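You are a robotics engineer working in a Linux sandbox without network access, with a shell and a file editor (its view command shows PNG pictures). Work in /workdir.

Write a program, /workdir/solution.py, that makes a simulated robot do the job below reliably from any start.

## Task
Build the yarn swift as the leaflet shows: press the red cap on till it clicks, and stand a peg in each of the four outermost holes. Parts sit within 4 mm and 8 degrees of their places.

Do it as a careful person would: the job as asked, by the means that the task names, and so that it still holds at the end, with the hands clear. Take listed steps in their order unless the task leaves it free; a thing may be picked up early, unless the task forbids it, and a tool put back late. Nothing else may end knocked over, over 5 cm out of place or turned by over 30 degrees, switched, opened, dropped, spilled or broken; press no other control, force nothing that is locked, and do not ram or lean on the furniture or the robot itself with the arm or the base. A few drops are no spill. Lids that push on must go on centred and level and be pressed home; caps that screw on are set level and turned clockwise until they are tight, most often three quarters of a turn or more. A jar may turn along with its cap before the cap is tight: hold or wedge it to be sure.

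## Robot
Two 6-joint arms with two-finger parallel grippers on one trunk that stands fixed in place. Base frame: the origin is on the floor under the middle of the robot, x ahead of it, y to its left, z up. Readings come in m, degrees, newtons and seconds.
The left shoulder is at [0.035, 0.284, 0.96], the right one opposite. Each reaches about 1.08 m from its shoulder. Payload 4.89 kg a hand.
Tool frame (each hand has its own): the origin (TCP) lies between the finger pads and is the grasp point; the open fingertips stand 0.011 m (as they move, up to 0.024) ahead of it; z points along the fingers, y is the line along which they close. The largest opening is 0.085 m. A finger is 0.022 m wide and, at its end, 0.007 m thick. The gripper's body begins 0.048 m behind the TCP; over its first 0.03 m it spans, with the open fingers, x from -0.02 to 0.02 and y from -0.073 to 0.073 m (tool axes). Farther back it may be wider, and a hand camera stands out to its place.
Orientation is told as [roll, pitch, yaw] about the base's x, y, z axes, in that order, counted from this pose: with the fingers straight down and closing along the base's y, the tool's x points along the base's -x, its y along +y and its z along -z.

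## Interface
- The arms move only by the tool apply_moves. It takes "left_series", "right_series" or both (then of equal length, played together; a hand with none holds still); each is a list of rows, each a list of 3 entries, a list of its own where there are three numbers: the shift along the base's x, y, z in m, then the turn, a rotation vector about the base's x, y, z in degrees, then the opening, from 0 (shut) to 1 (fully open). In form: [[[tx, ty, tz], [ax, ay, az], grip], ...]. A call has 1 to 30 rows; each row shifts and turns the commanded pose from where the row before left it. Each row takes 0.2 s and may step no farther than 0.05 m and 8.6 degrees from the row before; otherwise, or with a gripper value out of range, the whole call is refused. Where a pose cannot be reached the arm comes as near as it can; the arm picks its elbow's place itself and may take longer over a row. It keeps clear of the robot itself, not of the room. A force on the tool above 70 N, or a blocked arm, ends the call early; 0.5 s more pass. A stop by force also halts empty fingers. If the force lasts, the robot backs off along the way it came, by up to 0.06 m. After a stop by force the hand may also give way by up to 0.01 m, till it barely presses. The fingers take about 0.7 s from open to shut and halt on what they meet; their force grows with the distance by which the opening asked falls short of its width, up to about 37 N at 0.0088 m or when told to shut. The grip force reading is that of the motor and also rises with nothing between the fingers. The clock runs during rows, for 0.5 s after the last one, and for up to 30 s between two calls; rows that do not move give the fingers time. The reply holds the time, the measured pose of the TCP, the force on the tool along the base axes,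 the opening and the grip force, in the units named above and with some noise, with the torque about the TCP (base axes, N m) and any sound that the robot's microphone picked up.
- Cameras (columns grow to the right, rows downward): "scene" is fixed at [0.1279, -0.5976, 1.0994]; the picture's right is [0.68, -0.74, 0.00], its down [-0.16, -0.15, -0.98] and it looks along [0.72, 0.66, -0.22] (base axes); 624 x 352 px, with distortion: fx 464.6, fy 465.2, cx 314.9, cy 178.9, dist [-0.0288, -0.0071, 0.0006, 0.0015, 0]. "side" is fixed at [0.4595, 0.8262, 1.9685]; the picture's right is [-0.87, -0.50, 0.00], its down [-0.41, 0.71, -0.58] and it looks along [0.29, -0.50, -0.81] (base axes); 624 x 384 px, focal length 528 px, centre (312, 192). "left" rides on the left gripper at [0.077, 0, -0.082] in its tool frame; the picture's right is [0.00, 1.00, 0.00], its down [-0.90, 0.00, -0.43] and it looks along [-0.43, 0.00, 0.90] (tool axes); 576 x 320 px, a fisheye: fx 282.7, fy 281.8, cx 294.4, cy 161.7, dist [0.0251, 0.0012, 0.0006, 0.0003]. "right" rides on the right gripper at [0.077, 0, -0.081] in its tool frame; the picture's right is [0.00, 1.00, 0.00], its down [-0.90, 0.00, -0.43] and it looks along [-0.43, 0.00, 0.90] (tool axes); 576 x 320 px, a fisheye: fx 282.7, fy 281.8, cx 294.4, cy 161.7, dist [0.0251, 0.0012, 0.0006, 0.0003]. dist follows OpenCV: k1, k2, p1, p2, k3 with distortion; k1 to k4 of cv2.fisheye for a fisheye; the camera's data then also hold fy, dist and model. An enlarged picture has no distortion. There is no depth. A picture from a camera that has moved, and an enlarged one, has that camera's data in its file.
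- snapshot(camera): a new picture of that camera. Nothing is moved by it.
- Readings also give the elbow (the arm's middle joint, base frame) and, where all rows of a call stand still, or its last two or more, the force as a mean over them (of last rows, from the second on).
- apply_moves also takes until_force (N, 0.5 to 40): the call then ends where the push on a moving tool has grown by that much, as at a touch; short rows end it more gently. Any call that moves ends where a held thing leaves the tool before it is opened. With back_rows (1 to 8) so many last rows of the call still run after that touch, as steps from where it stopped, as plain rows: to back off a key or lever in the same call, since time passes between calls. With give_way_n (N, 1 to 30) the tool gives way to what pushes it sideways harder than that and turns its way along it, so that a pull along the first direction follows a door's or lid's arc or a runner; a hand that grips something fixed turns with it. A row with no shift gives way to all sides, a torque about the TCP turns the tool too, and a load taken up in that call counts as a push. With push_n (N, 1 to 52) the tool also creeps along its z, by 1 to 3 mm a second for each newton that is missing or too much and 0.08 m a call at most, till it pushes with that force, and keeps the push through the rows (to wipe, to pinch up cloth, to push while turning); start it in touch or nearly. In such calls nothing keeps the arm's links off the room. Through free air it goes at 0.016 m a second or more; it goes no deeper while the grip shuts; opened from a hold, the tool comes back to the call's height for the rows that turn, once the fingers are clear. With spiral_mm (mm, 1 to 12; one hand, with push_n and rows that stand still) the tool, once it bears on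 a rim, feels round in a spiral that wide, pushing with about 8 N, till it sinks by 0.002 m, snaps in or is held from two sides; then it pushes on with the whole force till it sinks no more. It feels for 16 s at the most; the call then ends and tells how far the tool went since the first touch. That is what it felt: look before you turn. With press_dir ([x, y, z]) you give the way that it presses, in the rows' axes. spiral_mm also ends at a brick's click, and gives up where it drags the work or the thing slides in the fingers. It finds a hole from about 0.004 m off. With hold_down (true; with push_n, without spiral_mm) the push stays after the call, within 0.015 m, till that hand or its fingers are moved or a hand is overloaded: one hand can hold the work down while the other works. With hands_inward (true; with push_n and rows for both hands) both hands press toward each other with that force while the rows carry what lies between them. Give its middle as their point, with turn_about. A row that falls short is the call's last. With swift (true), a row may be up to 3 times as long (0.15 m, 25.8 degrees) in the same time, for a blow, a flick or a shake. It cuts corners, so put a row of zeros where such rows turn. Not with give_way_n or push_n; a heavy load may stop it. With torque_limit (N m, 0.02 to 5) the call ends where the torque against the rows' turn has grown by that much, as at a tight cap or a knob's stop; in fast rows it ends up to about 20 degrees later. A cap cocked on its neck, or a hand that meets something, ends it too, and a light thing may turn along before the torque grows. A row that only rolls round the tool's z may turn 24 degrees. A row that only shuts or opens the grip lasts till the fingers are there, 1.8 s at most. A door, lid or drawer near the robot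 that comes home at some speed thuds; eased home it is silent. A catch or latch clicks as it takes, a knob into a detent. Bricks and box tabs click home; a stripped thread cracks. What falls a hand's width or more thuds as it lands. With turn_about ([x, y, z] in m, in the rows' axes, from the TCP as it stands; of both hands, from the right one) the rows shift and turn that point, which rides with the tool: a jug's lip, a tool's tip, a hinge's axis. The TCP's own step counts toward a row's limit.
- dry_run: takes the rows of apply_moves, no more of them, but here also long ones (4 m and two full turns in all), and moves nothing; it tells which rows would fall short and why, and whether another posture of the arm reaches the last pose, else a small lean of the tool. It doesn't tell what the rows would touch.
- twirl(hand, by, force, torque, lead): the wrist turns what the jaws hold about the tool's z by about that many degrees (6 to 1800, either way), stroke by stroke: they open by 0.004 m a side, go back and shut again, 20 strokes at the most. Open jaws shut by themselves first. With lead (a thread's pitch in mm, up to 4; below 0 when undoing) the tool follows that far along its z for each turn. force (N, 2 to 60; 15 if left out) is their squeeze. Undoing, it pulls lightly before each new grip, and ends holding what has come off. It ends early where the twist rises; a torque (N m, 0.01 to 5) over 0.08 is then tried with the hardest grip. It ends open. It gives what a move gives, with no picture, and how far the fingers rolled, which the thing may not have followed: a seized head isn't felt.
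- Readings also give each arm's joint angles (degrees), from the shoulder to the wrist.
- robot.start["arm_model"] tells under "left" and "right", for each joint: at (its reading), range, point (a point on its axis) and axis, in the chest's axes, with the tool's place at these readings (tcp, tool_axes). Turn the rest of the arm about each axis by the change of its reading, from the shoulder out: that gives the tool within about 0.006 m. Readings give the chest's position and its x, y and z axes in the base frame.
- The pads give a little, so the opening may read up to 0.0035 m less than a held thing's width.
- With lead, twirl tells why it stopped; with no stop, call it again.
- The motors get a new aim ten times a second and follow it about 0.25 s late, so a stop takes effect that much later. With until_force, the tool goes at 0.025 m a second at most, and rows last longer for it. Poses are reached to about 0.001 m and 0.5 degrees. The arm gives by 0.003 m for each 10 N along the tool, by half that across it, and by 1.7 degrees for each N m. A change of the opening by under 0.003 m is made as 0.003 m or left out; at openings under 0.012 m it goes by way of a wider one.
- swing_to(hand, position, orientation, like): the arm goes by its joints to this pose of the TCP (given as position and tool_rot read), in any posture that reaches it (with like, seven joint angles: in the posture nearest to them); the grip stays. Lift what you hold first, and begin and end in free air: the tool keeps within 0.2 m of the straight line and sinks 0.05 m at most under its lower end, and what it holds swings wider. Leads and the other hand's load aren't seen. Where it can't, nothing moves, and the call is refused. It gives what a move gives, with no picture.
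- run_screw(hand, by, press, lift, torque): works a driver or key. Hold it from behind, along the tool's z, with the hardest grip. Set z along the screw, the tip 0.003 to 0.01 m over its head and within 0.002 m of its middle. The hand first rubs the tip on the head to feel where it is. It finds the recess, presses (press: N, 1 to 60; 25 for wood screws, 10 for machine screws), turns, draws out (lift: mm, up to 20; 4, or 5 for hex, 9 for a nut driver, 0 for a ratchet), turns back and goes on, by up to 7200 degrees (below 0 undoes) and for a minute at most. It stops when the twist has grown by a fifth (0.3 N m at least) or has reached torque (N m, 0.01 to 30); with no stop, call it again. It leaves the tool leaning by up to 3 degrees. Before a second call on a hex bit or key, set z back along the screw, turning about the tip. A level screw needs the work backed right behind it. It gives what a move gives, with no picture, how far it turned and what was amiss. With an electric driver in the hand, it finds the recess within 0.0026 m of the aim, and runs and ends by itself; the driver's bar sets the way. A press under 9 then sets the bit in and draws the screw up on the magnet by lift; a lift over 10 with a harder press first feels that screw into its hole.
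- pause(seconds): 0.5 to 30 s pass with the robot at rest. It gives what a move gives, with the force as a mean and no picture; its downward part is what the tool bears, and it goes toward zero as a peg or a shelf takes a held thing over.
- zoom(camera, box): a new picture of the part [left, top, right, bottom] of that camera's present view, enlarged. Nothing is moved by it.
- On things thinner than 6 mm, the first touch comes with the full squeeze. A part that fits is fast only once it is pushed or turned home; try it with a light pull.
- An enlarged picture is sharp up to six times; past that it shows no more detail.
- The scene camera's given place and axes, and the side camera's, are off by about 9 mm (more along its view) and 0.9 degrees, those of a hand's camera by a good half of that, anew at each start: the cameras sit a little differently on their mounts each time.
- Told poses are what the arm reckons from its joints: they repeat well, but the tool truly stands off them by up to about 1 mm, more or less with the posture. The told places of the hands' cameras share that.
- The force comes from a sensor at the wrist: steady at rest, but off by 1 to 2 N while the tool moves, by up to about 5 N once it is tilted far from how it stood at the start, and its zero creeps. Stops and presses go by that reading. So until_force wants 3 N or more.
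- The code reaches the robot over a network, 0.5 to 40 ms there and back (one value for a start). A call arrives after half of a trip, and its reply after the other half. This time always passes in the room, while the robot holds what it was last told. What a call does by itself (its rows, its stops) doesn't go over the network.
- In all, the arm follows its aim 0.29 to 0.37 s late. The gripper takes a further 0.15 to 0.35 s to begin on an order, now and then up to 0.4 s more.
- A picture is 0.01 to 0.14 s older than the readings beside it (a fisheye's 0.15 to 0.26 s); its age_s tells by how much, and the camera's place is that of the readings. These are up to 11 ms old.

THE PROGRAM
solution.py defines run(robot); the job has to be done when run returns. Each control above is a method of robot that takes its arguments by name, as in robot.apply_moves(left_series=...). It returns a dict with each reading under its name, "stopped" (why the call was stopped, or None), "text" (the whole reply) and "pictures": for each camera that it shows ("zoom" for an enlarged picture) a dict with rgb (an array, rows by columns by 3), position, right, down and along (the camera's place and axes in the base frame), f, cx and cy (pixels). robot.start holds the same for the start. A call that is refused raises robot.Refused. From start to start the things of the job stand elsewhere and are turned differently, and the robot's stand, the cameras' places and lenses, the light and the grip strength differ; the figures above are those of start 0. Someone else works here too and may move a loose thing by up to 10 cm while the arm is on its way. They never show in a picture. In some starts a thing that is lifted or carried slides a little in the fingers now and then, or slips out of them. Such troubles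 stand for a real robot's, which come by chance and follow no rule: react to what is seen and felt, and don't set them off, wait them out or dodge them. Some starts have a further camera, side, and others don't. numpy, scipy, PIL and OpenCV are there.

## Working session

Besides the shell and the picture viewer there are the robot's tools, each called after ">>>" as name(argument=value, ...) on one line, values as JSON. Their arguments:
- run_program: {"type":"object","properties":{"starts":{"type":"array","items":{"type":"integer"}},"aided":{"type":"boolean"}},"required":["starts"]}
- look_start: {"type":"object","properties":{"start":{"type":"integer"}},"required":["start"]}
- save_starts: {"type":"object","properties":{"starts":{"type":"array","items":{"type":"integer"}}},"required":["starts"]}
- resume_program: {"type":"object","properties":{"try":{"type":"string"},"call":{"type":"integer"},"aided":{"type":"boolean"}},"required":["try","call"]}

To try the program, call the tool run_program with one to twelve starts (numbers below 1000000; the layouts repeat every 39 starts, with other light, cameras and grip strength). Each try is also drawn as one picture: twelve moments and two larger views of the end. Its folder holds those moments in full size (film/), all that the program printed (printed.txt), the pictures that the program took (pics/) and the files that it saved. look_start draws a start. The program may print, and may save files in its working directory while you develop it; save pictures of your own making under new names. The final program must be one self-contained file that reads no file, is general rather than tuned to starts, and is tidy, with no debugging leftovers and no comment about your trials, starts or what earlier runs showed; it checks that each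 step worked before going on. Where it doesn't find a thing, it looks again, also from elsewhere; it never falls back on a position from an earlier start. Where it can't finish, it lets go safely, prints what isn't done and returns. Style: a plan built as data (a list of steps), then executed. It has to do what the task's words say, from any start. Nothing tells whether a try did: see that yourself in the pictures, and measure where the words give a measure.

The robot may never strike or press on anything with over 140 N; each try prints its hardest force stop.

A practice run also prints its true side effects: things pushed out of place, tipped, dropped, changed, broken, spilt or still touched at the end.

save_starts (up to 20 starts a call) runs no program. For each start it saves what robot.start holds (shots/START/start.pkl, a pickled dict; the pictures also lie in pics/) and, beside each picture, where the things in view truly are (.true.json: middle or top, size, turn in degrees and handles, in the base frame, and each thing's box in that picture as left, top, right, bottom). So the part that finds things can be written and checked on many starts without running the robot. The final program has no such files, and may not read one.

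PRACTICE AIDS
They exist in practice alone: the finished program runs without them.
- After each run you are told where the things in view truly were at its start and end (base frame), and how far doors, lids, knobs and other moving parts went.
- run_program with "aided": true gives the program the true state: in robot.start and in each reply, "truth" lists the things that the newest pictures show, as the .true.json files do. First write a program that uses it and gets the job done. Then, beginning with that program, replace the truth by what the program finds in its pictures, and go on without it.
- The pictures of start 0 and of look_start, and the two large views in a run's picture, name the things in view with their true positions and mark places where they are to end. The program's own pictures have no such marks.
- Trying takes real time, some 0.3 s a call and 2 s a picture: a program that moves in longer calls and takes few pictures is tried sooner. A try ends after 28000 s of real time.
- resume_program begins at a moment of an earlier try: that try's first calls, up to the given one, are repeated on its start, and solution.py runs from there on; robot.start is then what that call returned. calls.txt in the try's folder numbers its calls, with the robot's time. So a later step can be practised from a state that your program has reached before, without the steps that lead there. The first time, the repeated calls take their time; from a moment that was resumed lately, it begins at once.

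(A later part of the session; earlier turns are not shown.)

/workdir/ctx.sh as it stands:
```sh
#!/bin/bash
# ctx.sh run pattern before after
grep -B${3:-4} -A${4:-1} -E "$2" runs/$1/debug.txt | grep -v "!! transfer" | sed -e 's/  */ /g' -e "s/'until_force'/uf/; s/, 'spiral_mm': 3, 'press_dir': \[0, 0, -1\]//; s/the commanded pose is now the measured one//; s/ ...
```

>>> run_program(starts=[156,157,158,159,160,161,162,163,164,165,166,167], aided=false)

```text
start 156: the program ran to its end; ended at 631 s after 279 calls; force stops 0; side effects: none; picture: runs/020_start156/film.png
truly, at the start (base frame, m): cross foot middle [0.875, 0.335, 0.763], turned 0.0 degrees; swift hub middle [0.932, -0.288, 0.764], turned 162.0 degrees; brass collar middle [0.711, -0.158, 0.757], turned -136.0 degrees; swift arm middle [0.9, 0.413, 0.768], turned 0.0 degrees; swift arm middle [0.9, 0.477, 0.768], turned 0.0 degrees; yarn peg middle [0.875, -0.13, 0.803], turned -90.0 degrees; yarn peg middle [0.875, -0.18, 0.803], turned -90.0 degrees; yarn peg middle [0.875, -0.23, 0.803], turned -90.0 degrees; yarn peg middle [0.875, -0.28, 0.803], turned -90.0 degrees; spindle cap middle [0.909, -0.067, 0.76], turned 50.0 degrees
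truly, at the end (base frame, m): cross foot middle [0.885, 0.095, 0.763], turned 45.0 degrees; swift hub middle [0.884, 0.095, 0.792], turned 103.0 degrees; brass collar middle [0.884, 0.095, 0.833], turned -151.0 degrees; swift arm middle [0.884, 0.095, 0.816], turned -44.0 degrees; swift arm middle [0.884, 0.095, 0.816], turned 46.0 degrees; yarn peg middle [0.988, 0.202, 0.861], turned -57.0 degrees; yarn peg middle [0.779, -0.013, 0.861], turned -87.0 degrees; yarn peg middle [0.776, 0.2, 0.861], turned -72.0 degrees; yarn peg middle [0.992, -0.009, 0.861], turned -73.0 degrees; spindle cap middle [0.884, 0.095, 0.853], turned 36.0 degrees
The yarn swift is built.

start 157: the program ran to its end; ended at 689 s after 321 calls; force stops 0; side effects: none; picture: runs/020_start157/film.png
truly, at the start (base frame, m): cross foot middle [0.772, 0.224, 0.763], turned 166.0 degrees; swift hub middle [0.635, -0.164, 0.761], turned -131.0 degrees; brass collar middle [0.765, -0.166, 0.757], turned -74.0 degrees; swift arm middle [0.85, 0.363, 0.768], turned 0.0 degrees; swift arm middle [0.85, 0.427, 0.768], turned 0.0 degrees; yarn peg middle [0.825, -0.18, 0.803], turned -90.0 degrees; yarn peg middle [0.825, -0.23, 0.803], turned -90.0 degrees; yarn peg middle [0.825, -0.28, 0.803], turned -90.0 degrees; yarn peg middle [0.825, -0.33, 0.803], turned -90.0 degrees; spindle cap middle [0.874, -0.342, 0.76], turned -138.0 degrees; spindle foot middle [0.835, 0.045, 0.802], turned -45.0 degrees; yarn swift project board middle [0.84, 0.045, 0.753], turned -90.0 degrees
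truly, at the end (base frame, m): cross foot middle [0.834, 0.046, 0.763], turned -135.0 degrees; swift hub middle [0.833, 0.047, 0.792], turned -132.0 degrees; brass collar middle [0.833, 0.046, 0.833], turned -90.0 degrees; swift arm middle [0.834, 0.046, 0.816], turned -45.0 degrees; swift arm middle [0.834, 0.045, 0.816], turned 45.0 degrees; yarn peg middle [0.94, 0.151, 0.861], turned -73.0 degrees; yarn peg middle [0.727, -0.06, 0.861], turned -63.0 degrees; yarn peg middle [0.728, 0.152, 0.861], turned -74.0 degrees; yarn peg middle [0.94, -0.061, 0.861], turned -87.0 degrees; spindle cap middle [0.834, 0.046, 0.853], turned -110.0 degrees
lay the first arm on, notch up: the lower arm left the fingers
The yarn swift is built.

start 158: the program ran to its end; ended at 646 s after 306 calls; force stops 0; side effects: none; picture: runs/020_start158/film.png
truly, at the start (base frame, m): cross foot middle [0.83, 0.298, 0.763], turned 27.0 degrees; swift hub middle [0.66, -0.005, 0.764], turned 170.0 degrees; brass collar middle [0.917, -0.103, 0.757], turned -5.0 degrees; swift arm middle [0.85, 0.413, 0.768], turned 0.0 degrees; swift arm middle [0.85, 0.477, 0.768], turned 0.0 degrees; yarn peg middle [0.825, -0.13, 0.803], turned -90.0 degrees; yarn peg middle [0.825, -0.18, 0.803], turned -90.0 degrees; yarn peg middle [0.825, -0.23, 0.803], turned -90.0 degrees; yarn peg middle [0.825, -0.28, 0.803], turned -90.0 degrees; spindle cap middle [0.784, -0.405, 0.753], turned 137.0 degrees; spindle foot middle [0.835, 0.095, 0.802], turned -45.0 degrees; yarn swift project board middle [0.84, 0.095, 0.753], turned -90.0 degrees
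truly, at the end (base frame, m): cross foot middle [0.835, 0.095, 0.763], turned -135.0 degrees; swift hub middle [0.834, 0.094, 0.792], turned -176.0 degrees; brass collar middle [0.835, 0.095, 0.833], turned 57.0 degrees; swift arm middle [0.835, 0.095, 0.816], turned -45.0 degrees; swift arm middle [0.835, 0.094, 0.816], turned 45.0 degrees; yarn peg middle [0.94, 0.202, 0.861], turned -57.0 degrees; yarn peg middle [0.94, -0.012, 0.861], turned -72.0 degrees; yarn peg middle [0.729, -0.013, 0.861], turned -75.0 degrees; yarn peg middle [0.729, 0.201, 0.861], turned -73.0 degrees; spindle cap middle [0.835, 0.095, 0.853], turned 11.0 degrees
slot the cross foot into the spindle foot: the cross foot is not where it was
The yarn swift is built.

start 159: the program ran to its end; ended at 607 s after 266 calls; force stops 0; side effects: none; picture: runs/020_start159/film.png
truly, at the start (base frame, m): cross foot middle [0.905, 0.28, 0.763], turned -170.0 degrees; swift hub middle [0.874, -0.392, 0.764], turned -169.0 degrees; brass collar middle [0.938, -0.196, 0.757], turned 176.0 degrees; swift arm middle [0.9, 0.363, 0.768], turned 0.0 degrees; swift arm middle [0.9, 0.427, 0.768], turned 0.0 degrees; yarn peg middle [0.875, -0.18, 0.803], turned -90.0 degrees; yarn peg middle [0.875, -0.23, 0.803], turned -90.0 degrees; yarn peg middle [0.875, -0.28, 0.803], turned -90.0 degrees; yarn peg middle [0.875, -0.33, 0.803], turned -90.0 degrees; spindle cap middle [0.739, -0.376, 0.76], turned -108.0 degrees
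truly, at the end (base frame, m): cross foot middle [0.885, 0.045, 0.763], turned -135.0 degrees; swift hub middle [0.885, 0.046, 0.792], turned 161.0 degrees; brass collar middle [0.885, 0.045, 0.833], turned -155.0 degrees; swift arm middle [0.885, 0.046, 0.816], turned -45.0 degrees; swift arm middle [0.885, 0.046, 0.816], turned 44.0 degrees; yarn peg middle [0.992, 0.15, 0.861], turned -75.0 degrees; yarn peg middle [0.778, -0.059, 0.861], turned -76.0 degrees; yarn peg middle [0.78, 0.153, 0.861], turned -75.0 degrees; yarn peg middle [0.99, -0.06, 0.861], turned -87.0 degrees; spindle cap middle [0.885, 0.045, 0.853], turned -75.0 degrees
The yarn swift is built.

start 160: the program ran to its end; ended at 621 s after 271 calls; force stops 0; side effects: none; picture: runs/020_start160/film.png
truly, at the start (base frame, m): cross foot middle [0.875, 0.285, 0.763], turned 0.0 degrees; swift hub middle [0.824, -0.288, 0.764], turned -7.0 degrees; brass collar middle [0.717, 0.026, 0.757], turned -111.0 degrees; swift arm middle [0.9, 0.363, 0.768], turned 0.0 degrees; swift arm middle [0.9, 0.427, 0.768], turned 0.0 degrees; yarn peg middle [0.875, -0.18, 0.803], turned -90.0 degrees; yarn peg middle [0.875, -0.23, 0.803], turned -90.0 degrees; yarn peg middle [0.875, -0.28, 0.803], turned -90.0 degrees; yarn peg middle [0.875, -0.33, 0.803], turned -90.0 degrees; spindle cap middle [0.997, -0.095, 0.76], turned -156.0 degrees
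truly, at the end (base frame, m): cross foot middle [0.885, 0.046, 0.763], turned 45.0 degrees; swift hub middle [0.885, 0.045, 0.792], turned 20.0 degrees; brass collar middle [0.885, 0.045, 0.833], turned -110.0 degrees; swift arm middle [0.885, 0.045, 0.816], turned -45.0 degrees; swift arm middle [0.885, 0.045, 0.816], turned 44.0 degrees; yarn peg middle [0.992, 0.149, 0.861], turned -67.0 degrees; yarn peg middle [0.777, -0.06, 0.861], turned -76.0 degrees; yarn peg middle [0.779, 0.151, 0.861], turned -73.0 degrees; yarn peg middle [0.991, -0.061, 0.861], turned -78.0 degrees; spindle cap middle [0.885, 0.045, 0.853], turned 160.0 degrees
The yarn swift is built.

start 161: the program ran to its end; ended at 637 s after 276 calls; force stops 0; side effects: none; picture: runs/020_start161/film.png
truly, at the start (base frame, m): cross foot middle [0.778, 0.228, 0.763], turned 0.0 degrees; swift hub middle [0.661, -0.098, 0.764], turned -148.0 degrees; brass collar middle [0.906, -0.323, 0.757], turned 123.0 degrees; swift arm middle [0.85, 0.363, 0.768], turned 0.0 degrees; swift arm middle [0.85, 0.427, 0.768], turned 0.0 degrees; yarn peg middle [0.825, -0.18, 0.803], turned -90.0 degrees; yarn peg middle [0.825, -0.23, 0.803], turned -90.0 degrees; yarn peg middle [0.825, -0.28, 0.803], turned -90.0 degrees; yarn peg middle [0.825, -0.33, 0.803], turned -90.0 degrees; spindle cap middle [0.773, -0.257, 0.76], turned 38.0 degrees; spindle foot middle [0.835, 0.045, 0.802], turned -45.0 degrees; yarn swift project board middle [0.84, 0.045, 0.753], turned -90.0 degrees
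truly, at the end (base frame, m): cross foot middle [0.836, 0.045, 0.763], turned 45.0 degrees; swift hub middle [0.836, 0.045, 0.792], turned -132.0 degrees; brass collar middle [0.836, 0.045, 0.833], turned 137.0 degrees; swift arm middle [0.836, 0.045, 0.816], turned -46.0 degrees; swift arm middle [0.836, 0.045, 0.816], turned 44.0 degrees; yarn peg middle [0.944, 0.148, 0.861], turned -103.0 degrees; yarn peg middle [0.727, -0.059, 0.861], turned -76.0 degrees; yarn peg middle [0.731, 0.152, 0.861], turned -72.0 degrees; yarn peg middle [0.941, -0.063, 0.861], turned -88.0 degrees; spindle cap middle [0.836, 0.045, 0.853], turned 53.0 degrees
The yarn swift is built.

start 162: the program ran to its end; ended at 616 s after 273 calls; force stops 0; side effects: none; picture: runs/020_start162/film.png
truly, at the start (base frame, m): cross foot middle [0.737, 0.23, 0.762], turned -17.0 degrees; swift hub middle [0.898, -0.135, 0.764], turned 59.0 degrees; brass collar middle [0.764, -0.34, 0.757], turned 123.0 degrees; swift arm middle [0.85, 0.363, 0.768], turned 0.0 degrees; swift arm middle [0.85, 0.427, 0.768], turned 0.0 degrees; yarn peg middle [0.825, -0.18, 0.803], turned -90.0 degrees; yarn peg middle [0.825, -0.23, 0.803], turned -90.0 degrees; yarn peg middle [0.825, -0.28, 0.803], turned -90.0 degrees; yarn peg middle [0.825, -0.33, 0.803], turned -90.0 degrees; spindle cap middle [0.652, -0.299, 0.76], turned 93.0 degrees; spindle foot middle [0.835, 0.045, 0.802], turned -45.0 degrees
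truly, at the end (base frame, m): cross foot middle [0.834, 0.046, 0.763], turned 46.0 degrees; swift hub middle [0.834, 0.046, 0.792], turned 89.0 degrees; brass collar middle [0.834, 0.046, 0.833], turned 167.0 degrees; swift arm middle [0.834, 0.046, 0.816], turned -45.0 degrees; swift arm middle [0.834, 0.046, 0.816], turned 44.0 degrees; yarn peg middle [0.942, 0.151, 0.861], turned -79.0 degrees; yarn peg middle [0.727, -0.059, 0.861], turned -76.0 degrees; yarn peg middle [0.728, 0.151, 0.861], turned -72.0 degrees; yarn peg middle [0.941, -0.06, 0.861], turned -75.0 degrees; spindle cap middle [0.834, 0.046, 0.853], turned 125.0 degrees
The yarn swift is built.

start 163: the program ran to its end; ended at 609 s after 273 calls; force stops 0; side effects: none; picture: runs/020_start163/film.png
truly, at the start (base frame, m): cross foot middle [0.718, 0.276, 0.762], turned -169.0 degrees; swift hub middle [0.656, -0.227, 0.764], turned -47.0 degrees; brass collar middle [0.674, -0.392, 0.757], turned 0.0 degrees; swift arm middle [0.85, 0.363, 0.768], turned 0.0 degrees; swift arm middle [0.85, 0.427, 0.768], turned 0.0 degrees; yarn peg middle [0.825, -0.18, 0.803], turned -90.0 degrees; yarn peg middle [0.825, -0.23, 0.803], turned -90.0 degrees; yarn peg middle [0.825, -0.28, 0.803], turned -90.0 degrees; yarn peg middle [0.825, -0.33, 0.803], turned -90.0 degrees; spindle cap middle [0.908, -0.136, 0.76], turned -143.0 degrees; spindle foot middle [0.835, 0.045, 0.802], turned -45.0 degrees; yarn swift project board middle [0.84, 0.045, 0.753], turned -90.0 degrees
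truly, at the end (base frame, m): cross foot middle [0.835, 0.045, 0.763], turned -135.0 degrees; swift hub middle [0.836, 0.044, 0.792], turned -31.0 degrees; brass collar middle [0.836, 0.044, 0.833], turned 60.0 degrees; swift arm middle [0.836, 0.045, 0.816], turned -45.0 degrees; swift arm middle [0.836, 0.045, 0.816], turned 45.0 degrees; yarn peg middle [0.941, 0.152, 0.861], turned -72.0 degrees; yarn peg middle [0.73, -0.062, 0.861], turned -75.0 degrees; yarn peg middle [0.73, 0.151, 0.861], turned -72.0 degrees; yarn peg middle [0.942, -0.061, 0.861], turned -88.0 degrees; spindle cap middle [0.836, 0.044, 0.853], turned -131.0 degrees
The yarn swift is built.

start 164: the program ran to its end; ended at 806 s after 386 calls; force stops 0; side effects: none; picture: runs/020_start164/film.png
truly, at the start (base frame, m): cross foot middle [0.756, 0.207, 0.762], turned -176.0 degrees; swift hub middle [0.891, -0.182, 0.764], turned 38.0 degrees; brass collar middle [0.663, -0.279, 0.757], turned 90.0 degrees; swift arm middle [0.85, 0.313, 0.768], turned 0.0 degrees; swift arm middle [0.85, 0.377, 0.768], turned 0.0 degrees; yarn peg middle [0.825, -0.23, 0.803], turned -90.0 degrees; yarn peg middle [0.825, -0.28, 0.803], turned -90.0 degrees; yarn peg middle [0.825, -0.33, 0.803], turned -90.0 degrees; yarn peg middle [0.825, -0.38, 0.803], turned -90.0 degrees; spindle cap middle [0.779, -0.186, 0.76], turned 78.0 degrees; spindle foot middle [0.835, -0.005, 0.802], turned -45.0 degrees; yarn swift project board middle [0.84, -0.005, 0.753], turned -90.0 degrees
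truly, at the end (base frame, m): cross foot middle [0.835, -0.005, 0.763], turned -135.0 degrees; swift hub middle [0.836, -0.004, 0.792], turned 75.0 degrees; brass collar middle [0.836, -0.004, 0.833], turned 141.0 degrees; swift arm middle [0.836, -0.004, 0.816], turned -47.0 degrees; swift arm middle [0.836, -0.004, 0.816], turned 44.0 degrees; yarn peg middle [0.944, 0.099, 0.861], turned -73.0 degrees; yarn peg middle [0.939, -0.114, 0.861], turned -64.0 degrees; yarn peg middle [0.734, 0.105, 0.861], turned -50.0 degrees; yarn peg middle [0.727, -0.108, 0.861], turned -87.0 degrees; spindle cap middle [0.836, -0.005, 0.853], turned 94.0 degrees
slide the hub on: the hub left the fingers
lay the first arm on, notch up: the lower arm left the fingers
The yarn swift is built.

start 165: the program ran to its end; ended at 764 s after 348 calls; force stops 0; side effects: none; picture: runs/020_start165/film.png
truly, at the start (base frame, m): cross foot middle [0.796, 0.211, 0.763], turned -169.0 degrees; swift hub middle [0.685, -0.309, 0.764], turned -112.0 degrees; brass collar middle [0.639, -0.185, 0.753], turned 48.0 degrees; swift arm middle [0.85, 0.363, 0.768], turned 0.0 degrees; swift arm middle [0.85, 0.427, 0.768], turned 0.0 degrees; yarn peg middle [0.825, -0.18, 0.803], turned -90.0 degrees; yarn peg middle [0.825, -0.23, 0.803], turned -90.0 degrees; yarn peg middle [0.825, -0.28, 0.803], turned -90.0 degrees; yarn peg middle [0.825, -0.33, 0.803], turned -90.0 degrees; spindle cap middle [0.899, -0.188, 0.76], turned -22.0 degrees; spindle foot middle [0.835, 0.045, 0.802], turned -45.0 degrees
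truly, at the end (base frame, m): cross foot middle [0.836, 0.046, 0.763], turned -135.0 degrees; swift hub middle [0.836, 0.046, 0.792], turned -98.0 degrees; brass collar middle [0.836, 0.045, 0.833], turned -1.0 degrees; swift arm middle [0.836, 0.046, 0.816], turned -45.0 degrees; swift arm middle [0.836, 0.046, 0.816], turned 44.0 degrees; yarn peg middle [0.943, 0.151, 0.861], turned -79.0 degrees; yarn peg middle [0.728, -0.058, 0.861], turned -75.0 degrees; yarn peg middle [0.73, 0.153, 0.861], turned -72.0 degrees; yarn peg middle [0.941, -0.061, 0.861], turned -98.0 degrees; spindle cap middle [0.836, 0.046, 0.853], turned -57.0 degrees
slot the second arm into it: the upper arm left the fingers
set the cap on: the cap left the fingers
The yarn swift is built.

start 166: the program ran to its end; ended at 601 s after 272 calls; force stops 0; side effects: none; picture: runs/020_start166/film.png
truly, at the start (base frame, m): cross foot middle [0.871, 0.233, 0.763], turned 162.0 degrees; swift hub middle [0.766, -0.136, 0.764], turned 61.0 degrees; brass collar middle [0.686, -0.082, 0.757], turned -178.0 degrees; swift arm middle [0.85, 0.363, 0.768], turned 0.0 degrees; swift arm middle [0.85, 0.427, 0.768], turned 0.0 degrees; yarn peg middle [0.825, -0.18, 0.803], turned -90.0 degrees; yarn peg middle [0.825, -0.23, 0.803], turned -90.0 degrees; yarn peg middle [0.825, -0.28, 0.803], turned -90.0 degrees; yarn peg middle [0.825, -0.33, 0.803], turned -90.0 degrees; spindle cap middle [0.929, -0.264, 0.76], turned -123.0 degrees; spindle foot middle [0.835, 0.045, 0.802], turned -45.0 degrees; yarn swift project board middle [0.84, 0.045, 0.753], turned -90.0 degrees
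truly, at the end (base frame, m): cross foot middle [0.835, 0.045, 0.763], turned -135.0 degrees; swift hub middle [0.835, 0.045, 0.792], turned 76.0 degrees; brass collar middle [0.835, 0.046, 0.833], turned 122.0 degrees; swift arm middle [0.835, 0.046, 0.816], turned -45.0 degrees; swift arm middle [0.835, 0.046, 0.816], turned 45.0 degrees; yarn peg middle [0.941, 0.152, 0.861], turned -73.0 degrees; yarn peg middle [0.729, -0.06, 0.861], turned -74.0 degrees; yarn peg middle [0.729, 0.153, 0.861], turned -72.0 degrees; yarn peg middle [0.94, -0.061, 0.861], turned -87.0 degrees; spindle cap middle [0.835, 0.045, 0.853], turned -153.0 degrees
The yarn swift is built.

start 167: the program ran to its end; ended at 623 s after 278 calls; force stops 0; side effects: none; picture: runs/020_start167/film.png
truly, at the start (base frame, m): cross foot middle [0.906, 0.249, 0.763], turned -1.0 degrees; swift hub middle [0.884, -0.355, 0.764], turned -65.0 degrees; brass collar middle [0.923, -0.263, 0.757], turned -128.0 degrees; swift arm middle [0.85, 0.363, 0.768], turned 0.0 degrees; swift arm middle [0.85, 0.427, 0.768], turned 0.0 degrees; yarn peg middle [0.825, -0.18, 0.803], turned -90.0 degrees; yarn peg middle [0.825, -0.23, 0.803], turned -90.0 degrees; yarn peg middle [0.825, -0.28, 0.803], turned -90.0 degrees; yarn peg middle [0.825, -0.33, 0.803], turned -90.0 degrees; spindle cap middle [0.909, -0.204, 0.76], turned 125.0 degrees; spindle foot middle [0.835, 0.045, 0.802], turned -45.0 degrees
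truly, at the end (base frame, m): cross foot middle [0.835, 0.045, 0.763], turned 45.0 degrees; swift hub middle [0.835, 0.046, 0.792], turned -19.0 degrees; brass collar middle [0.835, 0.045, 0.833], turned -24.0 degrees; swift arm middle [0.835, 0.045, 0.816], turned -45.0 degrees; swift arm middle [0.835, 0.044, 0.816], turned 45.0 degrees; yarn peg middle [0.941, 0.151, 0.861], turned -78.0 degrees; yarn peg middle [0.73, -0.062, 0.861], turned -75.0 degrees; yarn peg middle [0.73, 0.151, 0.861], turned -73.0 degrees; yarn peg middle [0.941, -0.062, 0.861], turned -87.0 degrees; spindle cap middle [0.835, 0.045, 0.853], turned -178.0 degrees
The yarn swift is built.
```

View /workdir/runs/020_start164/film.png

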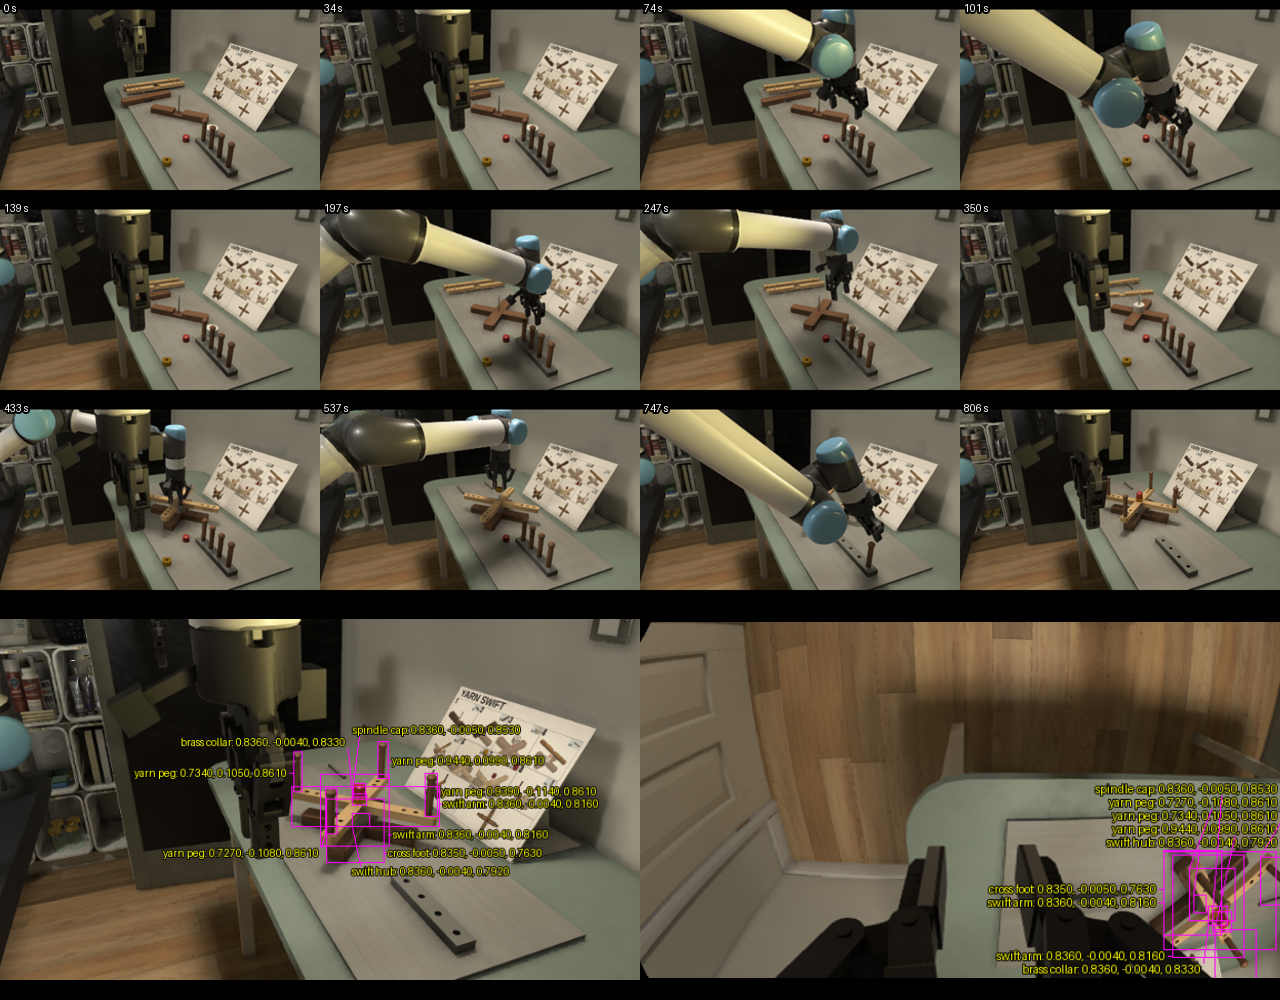

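```bash
cd /workdir; for r in 020_start157 020_start164 020_start165; do echo == $r; ./ctx.sh $r "RECOVER" 5 0 200; done; ./ctx.sh 020_start158 "RECOVER" 12 0 200; grep -h "^\[.*real" runs/020_*/debug.txt | grep -v TRANSFER
```

```text
== 020_start157
[ 233.9 #112] move left 1 {} [805.4 362.9 785.9] F [0.5, 0.5, -1.2] T [-0.1, 0.1, 0.02] w 0.03 []
[ 235.5 #113] PLACE 
[ 237.6 #114] move left 16 {} [804.1 265.5 911.2] F [1.4, -0.3, -1.1] T [0.02, 0.21, 0.01] w 0.0 ['stop 7 (left hand): the held thing left the tool; ']
[ 237.6 #114] !! place the lower arm left the fingers
[ 237.6 #114] RECOVER False
== 020_start164
[ 200.2 #97] move right 12 {uf: 6} [ 888.8 -182. 777.5] F [-0.4, 0.2, 0.1] T [-0.01, -0.07, 0.02] w 0.0619 []
[ 202.0 #98] move right 1 {} [ 889.3 -181.9 777.9] F [-0.3, 0.5, 0.4] T [-0.06, -0.06, 0.0] w 0.0475 []
[ 203.8 #99] move right 5 {} [ 888.8 -181.5 827.8] F [-0.5, 0.1, -0.1] T [0.01, -0.09, -0.01] w 0.0347 ['stop 5 (right hand): the held thing left the tool; ']
[ 203.8 #99] !! pick the hub left the fingers
[ 203.8 #99] RECOVER False
--
[ 311.0 #154] move left 1 {} [804.9 313.2 787. ] F [-0.1, 0.0, -0.1] T [-0.01, -0.1, 0.01] w 0.0301 []
[ 312.6 #155] PLACE 
[ 315.1 #156] move left 17 {} [803.8 182.2 912. ] F [0.1, 0.0, -0.3] T [-0.02, 0.03, 0.0] w 0.0 ['heard: thud', 'stop 9 (left hand): the held thing left the tool; ']
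[ 315.1 #156] !! place the lower arm left the fingers
[ 315.1 #156] RECOVER False
== 020_start165
[ 272.7 #127] move left 11 {uf: 6} [806.4 426.5 787.2] F [1.4, 0.2, 0.3] T [-0.03, 0.22, 0.01] w 0.0441 []
[ 274.6 #128] move left 1 {} [806.4 426.4 787.4] F [1.8, 0.2, 0.5] T [-0.05, 0.23, 0.02] w 0.03 []
[ 276.1 #129] move left 5 {} [806.4 426.5 836.9] F [1.0, -0.3, -0.7] T [0.03, 0.16, 0.0] w 0.0 ['stop 5 (left hand): the held thing left the tool; ']
[ 276.1 #129] !! pick the upper arm left the fingers
[ 276.1 #129] RECOVER False
--
[ 426.6 #200] move right 1 {} [ 896.2 -186.8 779.8] F [0.2, 0.0, 0.3] T [-0.02, 0.03, 0.02] w 0.0255 []
[ 428.3 #201] PLACE 
[ 430.6 #202] move right 16 {} [ 874.6 -106.5 905.1] F [0.6, 0.3, -0.2] T [-0.08, 0.08, 0.0] w 0.0 ['heard: thud', 'stop 8 (right hand): the held thing left the tool; ']
[ 430.6 #202] !! place the cap left the fingers
[ 430.6 #202] RECOVER False
[ 111.5 #59] fit31 CAP [57, 59] sup 0.89 [ 783.61 -404.93 753.99] yaw 46.0 tilt 88.5 d [ 1.62 0.74 -0.68] [-0.44 -0.74 -0. ] 3.4s
[ 111.5 #59] TRANSFER cross foot left cost 4.3 pick [788.2 276.01 778.59] y27 l10 seat [836.05 94.64 764.46] real 261
[ 111.5 #59] MEASURE_SWIFT left
[ 129.9 #64] fit32 SPINDLE_FOOT [62, 64] sup 0.87 [835.92 94.48 764.2 ] yaw -45.1 tilt 0.0 d [ 0.03 -0.2 -0.26] [-0. -0. 0.01] 4.2s
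[ 129.9 #64] PICK 
[ 132.7 #65] move left 1 {} [764.5 33.3 942.2] F [0.5, 0.2, -0.6] T [-0.04, 0.11, -0.02] w 0.0584 []
[ 135.3 #66] CONFIRM cross foot
[ 135.3 #67] fit33 CROSS_FOOT [67] sup 0.06 [830.6 297.19 764.5 ] yaw 27.1 tilt 0.2 d [-0.18 -0.45 -0. ] [-0. 0.01 -0. ] 1.1s
[ 141.2 #71] fit34 CROSS_FOOT [69, 71] sup 0.49 [838.81 278.5 764.36] yaw 27.2 tilt 0.3 d [ -1.39 -20.83 -0.15] [ 0.21 -0.02 0.09] 2.0s
[ 141.2 #71] !! confirm the cross foot is not where it was
[ 141.2 #71] !! pick the cross foot is not where it was
[ 141.2 #71] RECOVER False
[ 631.2 #279] real 1005.8832397460938
[ 689.5 #321] real 1171.3573360443115
[ 645.6 #306] real 1106.7727525234222
[ 606.7 #266] real 1042.0012578964233
[ 620.9 #271] real 1001.8819975852966
[ 636.5 #276] real 1053.9292738437653
[ 616.5 #273] real 1046.034039735794
[ 609.2 #273] real 1005.6727409362793
[ 805.5 #386] real 1299.8900229930878
[ 764.2 #348] real 1226.050206899643
[ 601.1 #272] real 996.5053405761719
[ 622.8 #278] real 1052.3149547576904
```

```bash
cd /workdir; cat dev.py; echo ------; cat t_drop.py; echo ------; cat t_loc2.py; echo -----; cat t_lie.py; echo ----; cat show.py
```

```text
import glob,pickle,sys,time
for f in sorted(glob.glob('/workdir/src/[a-f]_*.py')): exec(compile(open(f).read(),f,'exec'))
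np.set_printoptions(precision=2,suppress=True,linewidth=170)
def draw(view,thing,others=(),img=None):
    im=view.lens['rgb'].copy() if img is None else img
    rows,out=view.edges(thing,others)
    if len(rows):
        px,n=view.trace(thing.pose,rows)
        off,cl=view.nearest_edges(px,n,3)
        for p,o,c in zip(px,off,cl):
            col=(0,255,0) if c>0 and abs(o)<0.8+0.15*view.pixels_per_mm(thing.pose[:3,3]) else (255,0,255)
            cv2.circle(im,(int(p[0]*16),int(p[1]*16)),20,col,-1,cv2.LINE_AA,4)
    return im
def sheet(ims,fn,cols=4,s=0.8):
    ims=[cv2.resize(i,None,fx=s,fy=s,interpolation=cv2.INTER_AREA) for i in ims]
    h=max(i.shape[0] for i in ims); w=max(i.shape[1] for i in ims)
    M=np.zeros((h*((len(ims)+cols-1)//cols),w*cols,3),'u1')
    for k,i in enumerate(ims): M[k//cols*h:k//cols*h+i.shape[0],k%cols*w:k%cols*w+i.shape[1]]=i
    cv2.imwrite(fn,M[...,::-1])
def oldview(p,mounts):
    h=p['cam']; st=p['state']
    return View(p,mounts[h],pose(st[h+'_position'],Rotation.from_euler('xyz',st[h+'_tool_rot'],degrees=True).as_matrix()@FINGERS_DOWN),st[h+'_grip_width'],None)
def show(T): return f"{T[:3,3]*1e3} yaw {heading(T[:3,0]):.2f} tilt {tilt(T):.2f}"
import os,json,re
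from PIL import Image
class Run:
    """Rebuilds the views and fits of a dev run."""
    def __init__(s,d):
        s.d=d if '/' in d else 'runs/'+d; s.fits=pickle.load(open(s.d+'/fits.pkl','rb')); s.pics={}
        for f in sorted(glob.glob(s.d+'/pics/*.json')):
            if 'true' not in f: s.pics[f]=json.load(open(f))
    def view(s,m):
        L=m['lens']
        best=min(s.pics,key=lambda f:np.abs(np.array(s.pics[f]['position'])-L['position']).sum()*1e3+np.abs(np.array(s.pics[f]['along'])-L['along']).sum()*100+abs(s.pics[f]['f']-L['f'])+abs(s.pics[f]['cx']-L['cx'])+1e-4*abs(int(os.path.basename(f).split('_')[0])-L['n']))
        v=View(dict(L,rgb=np.array(Image.open(best[:-5]+'.png').convert('RGB'))),m['mount'].copy(),m['tool'],m['width'],m.get('load') and Thing(globals()[m['load'][0]],m['load'][1])); v.file=best; return v
    def fit(s,i):
        f=s.fits[i]; sh=lambda k: globals()[k] if isinstance(k,str) else Block(*k)
        return dict(views=[s.view(m) for m in f['views']],shape=sh(f['shape']),guess=f['guess'],spread=f['spread'],others=[Thing(sh(k),p) for k,p in f['others']],axes=f['axes'])
    def draw(s,i):
        a=s.fit(i); return [draw(v,Thing(a['shape'],s.fits[i]['pose']),a['others']) for v in a['views']]
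------
exec(open('t_plan.py').read().split("if __name__")[0])
# parts in random dropped stances: can the planner get them to their seats?
import io,contextlib
rng=np.random.default_rng(int(sys.argv[1])); Builder.transfer=fake; Builder.lose=lambda s,p:None
Builder.swing_rotor=lambda s,a:s.put(s.rotor[0],s.rotor[0].pose@level(0,a))
name,stance,N=sys.argv[2],sys.argv[3],int(sys.argv[4]); out=[]
for k in range(N):
    s=int(rng.integers(20)); b=world(s); b.t=time.time()
    steps=[st for st in PLAN[3:-3] if st.action not in (Builder.press_cap,Builder.align_rotor)]
    idx=[i for i,st in enumerate(steps) if st.details==((name,) if name!='peg' else (4,))][0]
    with contextlib.redirect_stdout(io.StringIO()):
        for st in steps[:idx]:
            for _ in range(4):
                if not st.is_done(b,*st.details): st.action(b,*st.details)
    part=b.parts[name] if name!='peg' else [p for p in b.pegs if not p.seat][0]; p0=part.pose[:3,3].copy()
    S=dict(over=OVERTURNED,lying=LYING[0],side=turn([rng.choice([90,-90]),0,0]),cham=turn([0,129,0]),up=UPRIGHT)[stance]
    while True:
        xy=p0[:2]+rng.normal(size=2)*.05+rng.random()*(b.foot.pose[:2,3]-p0[:2])*.5
        yaw=rng.uniform(-180,180) if not isinstance(part.shape,Bar) else heading(part.pose[:3,0])+rng.normal()*15
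        on=b.board.distance(np.r_[xy,.745][None])[0]<0
        P=level((*xy,.749 if on else .741),yaw)@b.standing(part,S)
        if min(o.distance(Thing(part.shape,P).outline()).min() for o in b.others(part))>.002: break
    part.pose=P; st=steps[idx]; buf=io.StringIO(); n=0
    try:
        with contextlib.redirect_stdout(buf):
            while not st.is_done(b,*st.details) and n<6: st.action(b,*st.details); n+=1
        res=n if st.is_done(b,*st.details) else 'LOOP'
    except Setback as e: res=f'FAIL{n}'
    out.append(res)
    if len(sys.argv)>6: print(buf.getvalue())
    if isinstance(res,str) and len(sys.argv)>5: print(s,np.round(xy,3),round(yaw),res,'rel',np.round(xy-b.foot.pose[:2,3],3)); print(buf.getvalue()[:400],end='')
print(name,stance,out)
------
exec(open('dev.py').read())
# re-run locate on logged two-view groups: args run shape
d='runs/'+sys.argv[1]; r=Run(d); L=open(d+'/debug.txt').read(); G={}
class R: start=pickle.load(open('shots/0/start.pkl','rb'))
b=Builder(R); b.height=.749; b.board.pose=level((.86,0,.745))
for i,f in enumerate(r.fits):
    if len(f['views'])==2 and f['spread'][0] in (7,9) and f['shape'] in sys.argv[2:]: G.setdefault((f['shape'],f['views'][0]['lens']['n']),[]).append(i)
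for (sh,n),I in G.items():
    a=r.fit(I[0]); part=[p for p in b.parts.values() if p.shape is a['shape']][0]; b.others=lambda *x:a['others']
    P=b.locate(part,[r.fits[i]['guess'] for i in I],a['views']); i=max(I,key=lambda i:r.fits[i]['support'])
    m=re.search(rf'fit{i} .* err \[([^\]]*)\] yaw \S+ tilt (\d+)',L); e=np.array(m[1].split(),float)
    print(I,e,'->',None if P is None else (e+(P-r.fits[i]['pose'])[:3,3]*1e3,round(tilt(P))))
-----
exec(open('t_plan.py').read().split("if __name__")[0])
import io,contextlib
Builder.transfer=fake
seed,N=int(sys.argv[1]),int(sys.argv[2]); rng=np.random.default_rng(seed); res=Counter()
G={}
_g=Part.grips
def grips(s):
    if s.shape not in G: G[s.shape]=_g(s)
    return G[s.shape]
Part.grips=grips
def can(b,part): return b.best_way(part,part.pose,Seat(Thing(None,np.eye(4)),part.pose)).arm
for n in range(N):
    s=rng.integers(20); b=world(s); k=rng.integers(4)
    for name,(h,yaw,mate) in STACK.items():
        p=b.parts[name]; p.seat=Seat(b.foot,level(UP*h*MM,yaw),0,b.parts.get(mate)); p.pose=p.seat.pose
    order=rng.permutation(4)
    for j in order[:k]: p=b.pegs[j]; p.seat=b.free_holes()[0]; p.pose=p.seat.pose
    part=b.pegs[order[k]]; a,e=part.pose[:2,3],b.free_holes()[0].pose[:2,3]
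    gap=lambda P:min(o.distance(Thing(PEG,P).outline()).min() for o in b.others(part))
    while True:
        xy=a+(e-a)*rng.uniform(0,.7)+rng.normal(size=2)*.035
        P=level((*xy,.7475),rng.uniform(-180,180))@b.standing(part,LYING[0])
        if gap(P)>0: break
    d=P[:3,1]*.001
    for _ in range(int(rng.exponential(40))):
        if gap(pose(d)@P)<0: break
        P=pose(d)@P
    part.pose=P; t=time.time(); r='X'
    if can(b,part): r='0'
    else:
        for an in (30,-30,45,-45):
            with b.imagining_swing(an): ok=can(b,part)
            if ok and b.best_swing(an).arm: r='r'; break
            if ok: r='noswing'
    res[r]+=1
    if r not in '0r':
        L=inverse(b.foot.pose)@P; near=min(b.others(part),key=lambda o:o.distance(Thing(PEG,P).outline()).min())
        print(s,k,r,'xy',(P-b.foot.pose)[:2,3]*1e3,'in foot',L[:2,3]*1e3,'axis',round(heading(L[:3,2])),'gap',round(gap(P)*1e3,1),getattr(near,'name','rack'),f'{time.time()-t:.0f}s',flush=True)
print(res)
----
exec(open('dev.py').read())
r=Run(sys.argv[1]); ims=[]
for i in sys.argv[2:]:
    if i.startswith('r'): ims+=[v.lens['rgb'] for v in r.fit(int(i[1:]))['views']]
    else: ims+=r.draw(int(i))
sheet(ims,'tmp/show.png',cols=min(3,len(ims)),s=0.8)
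```

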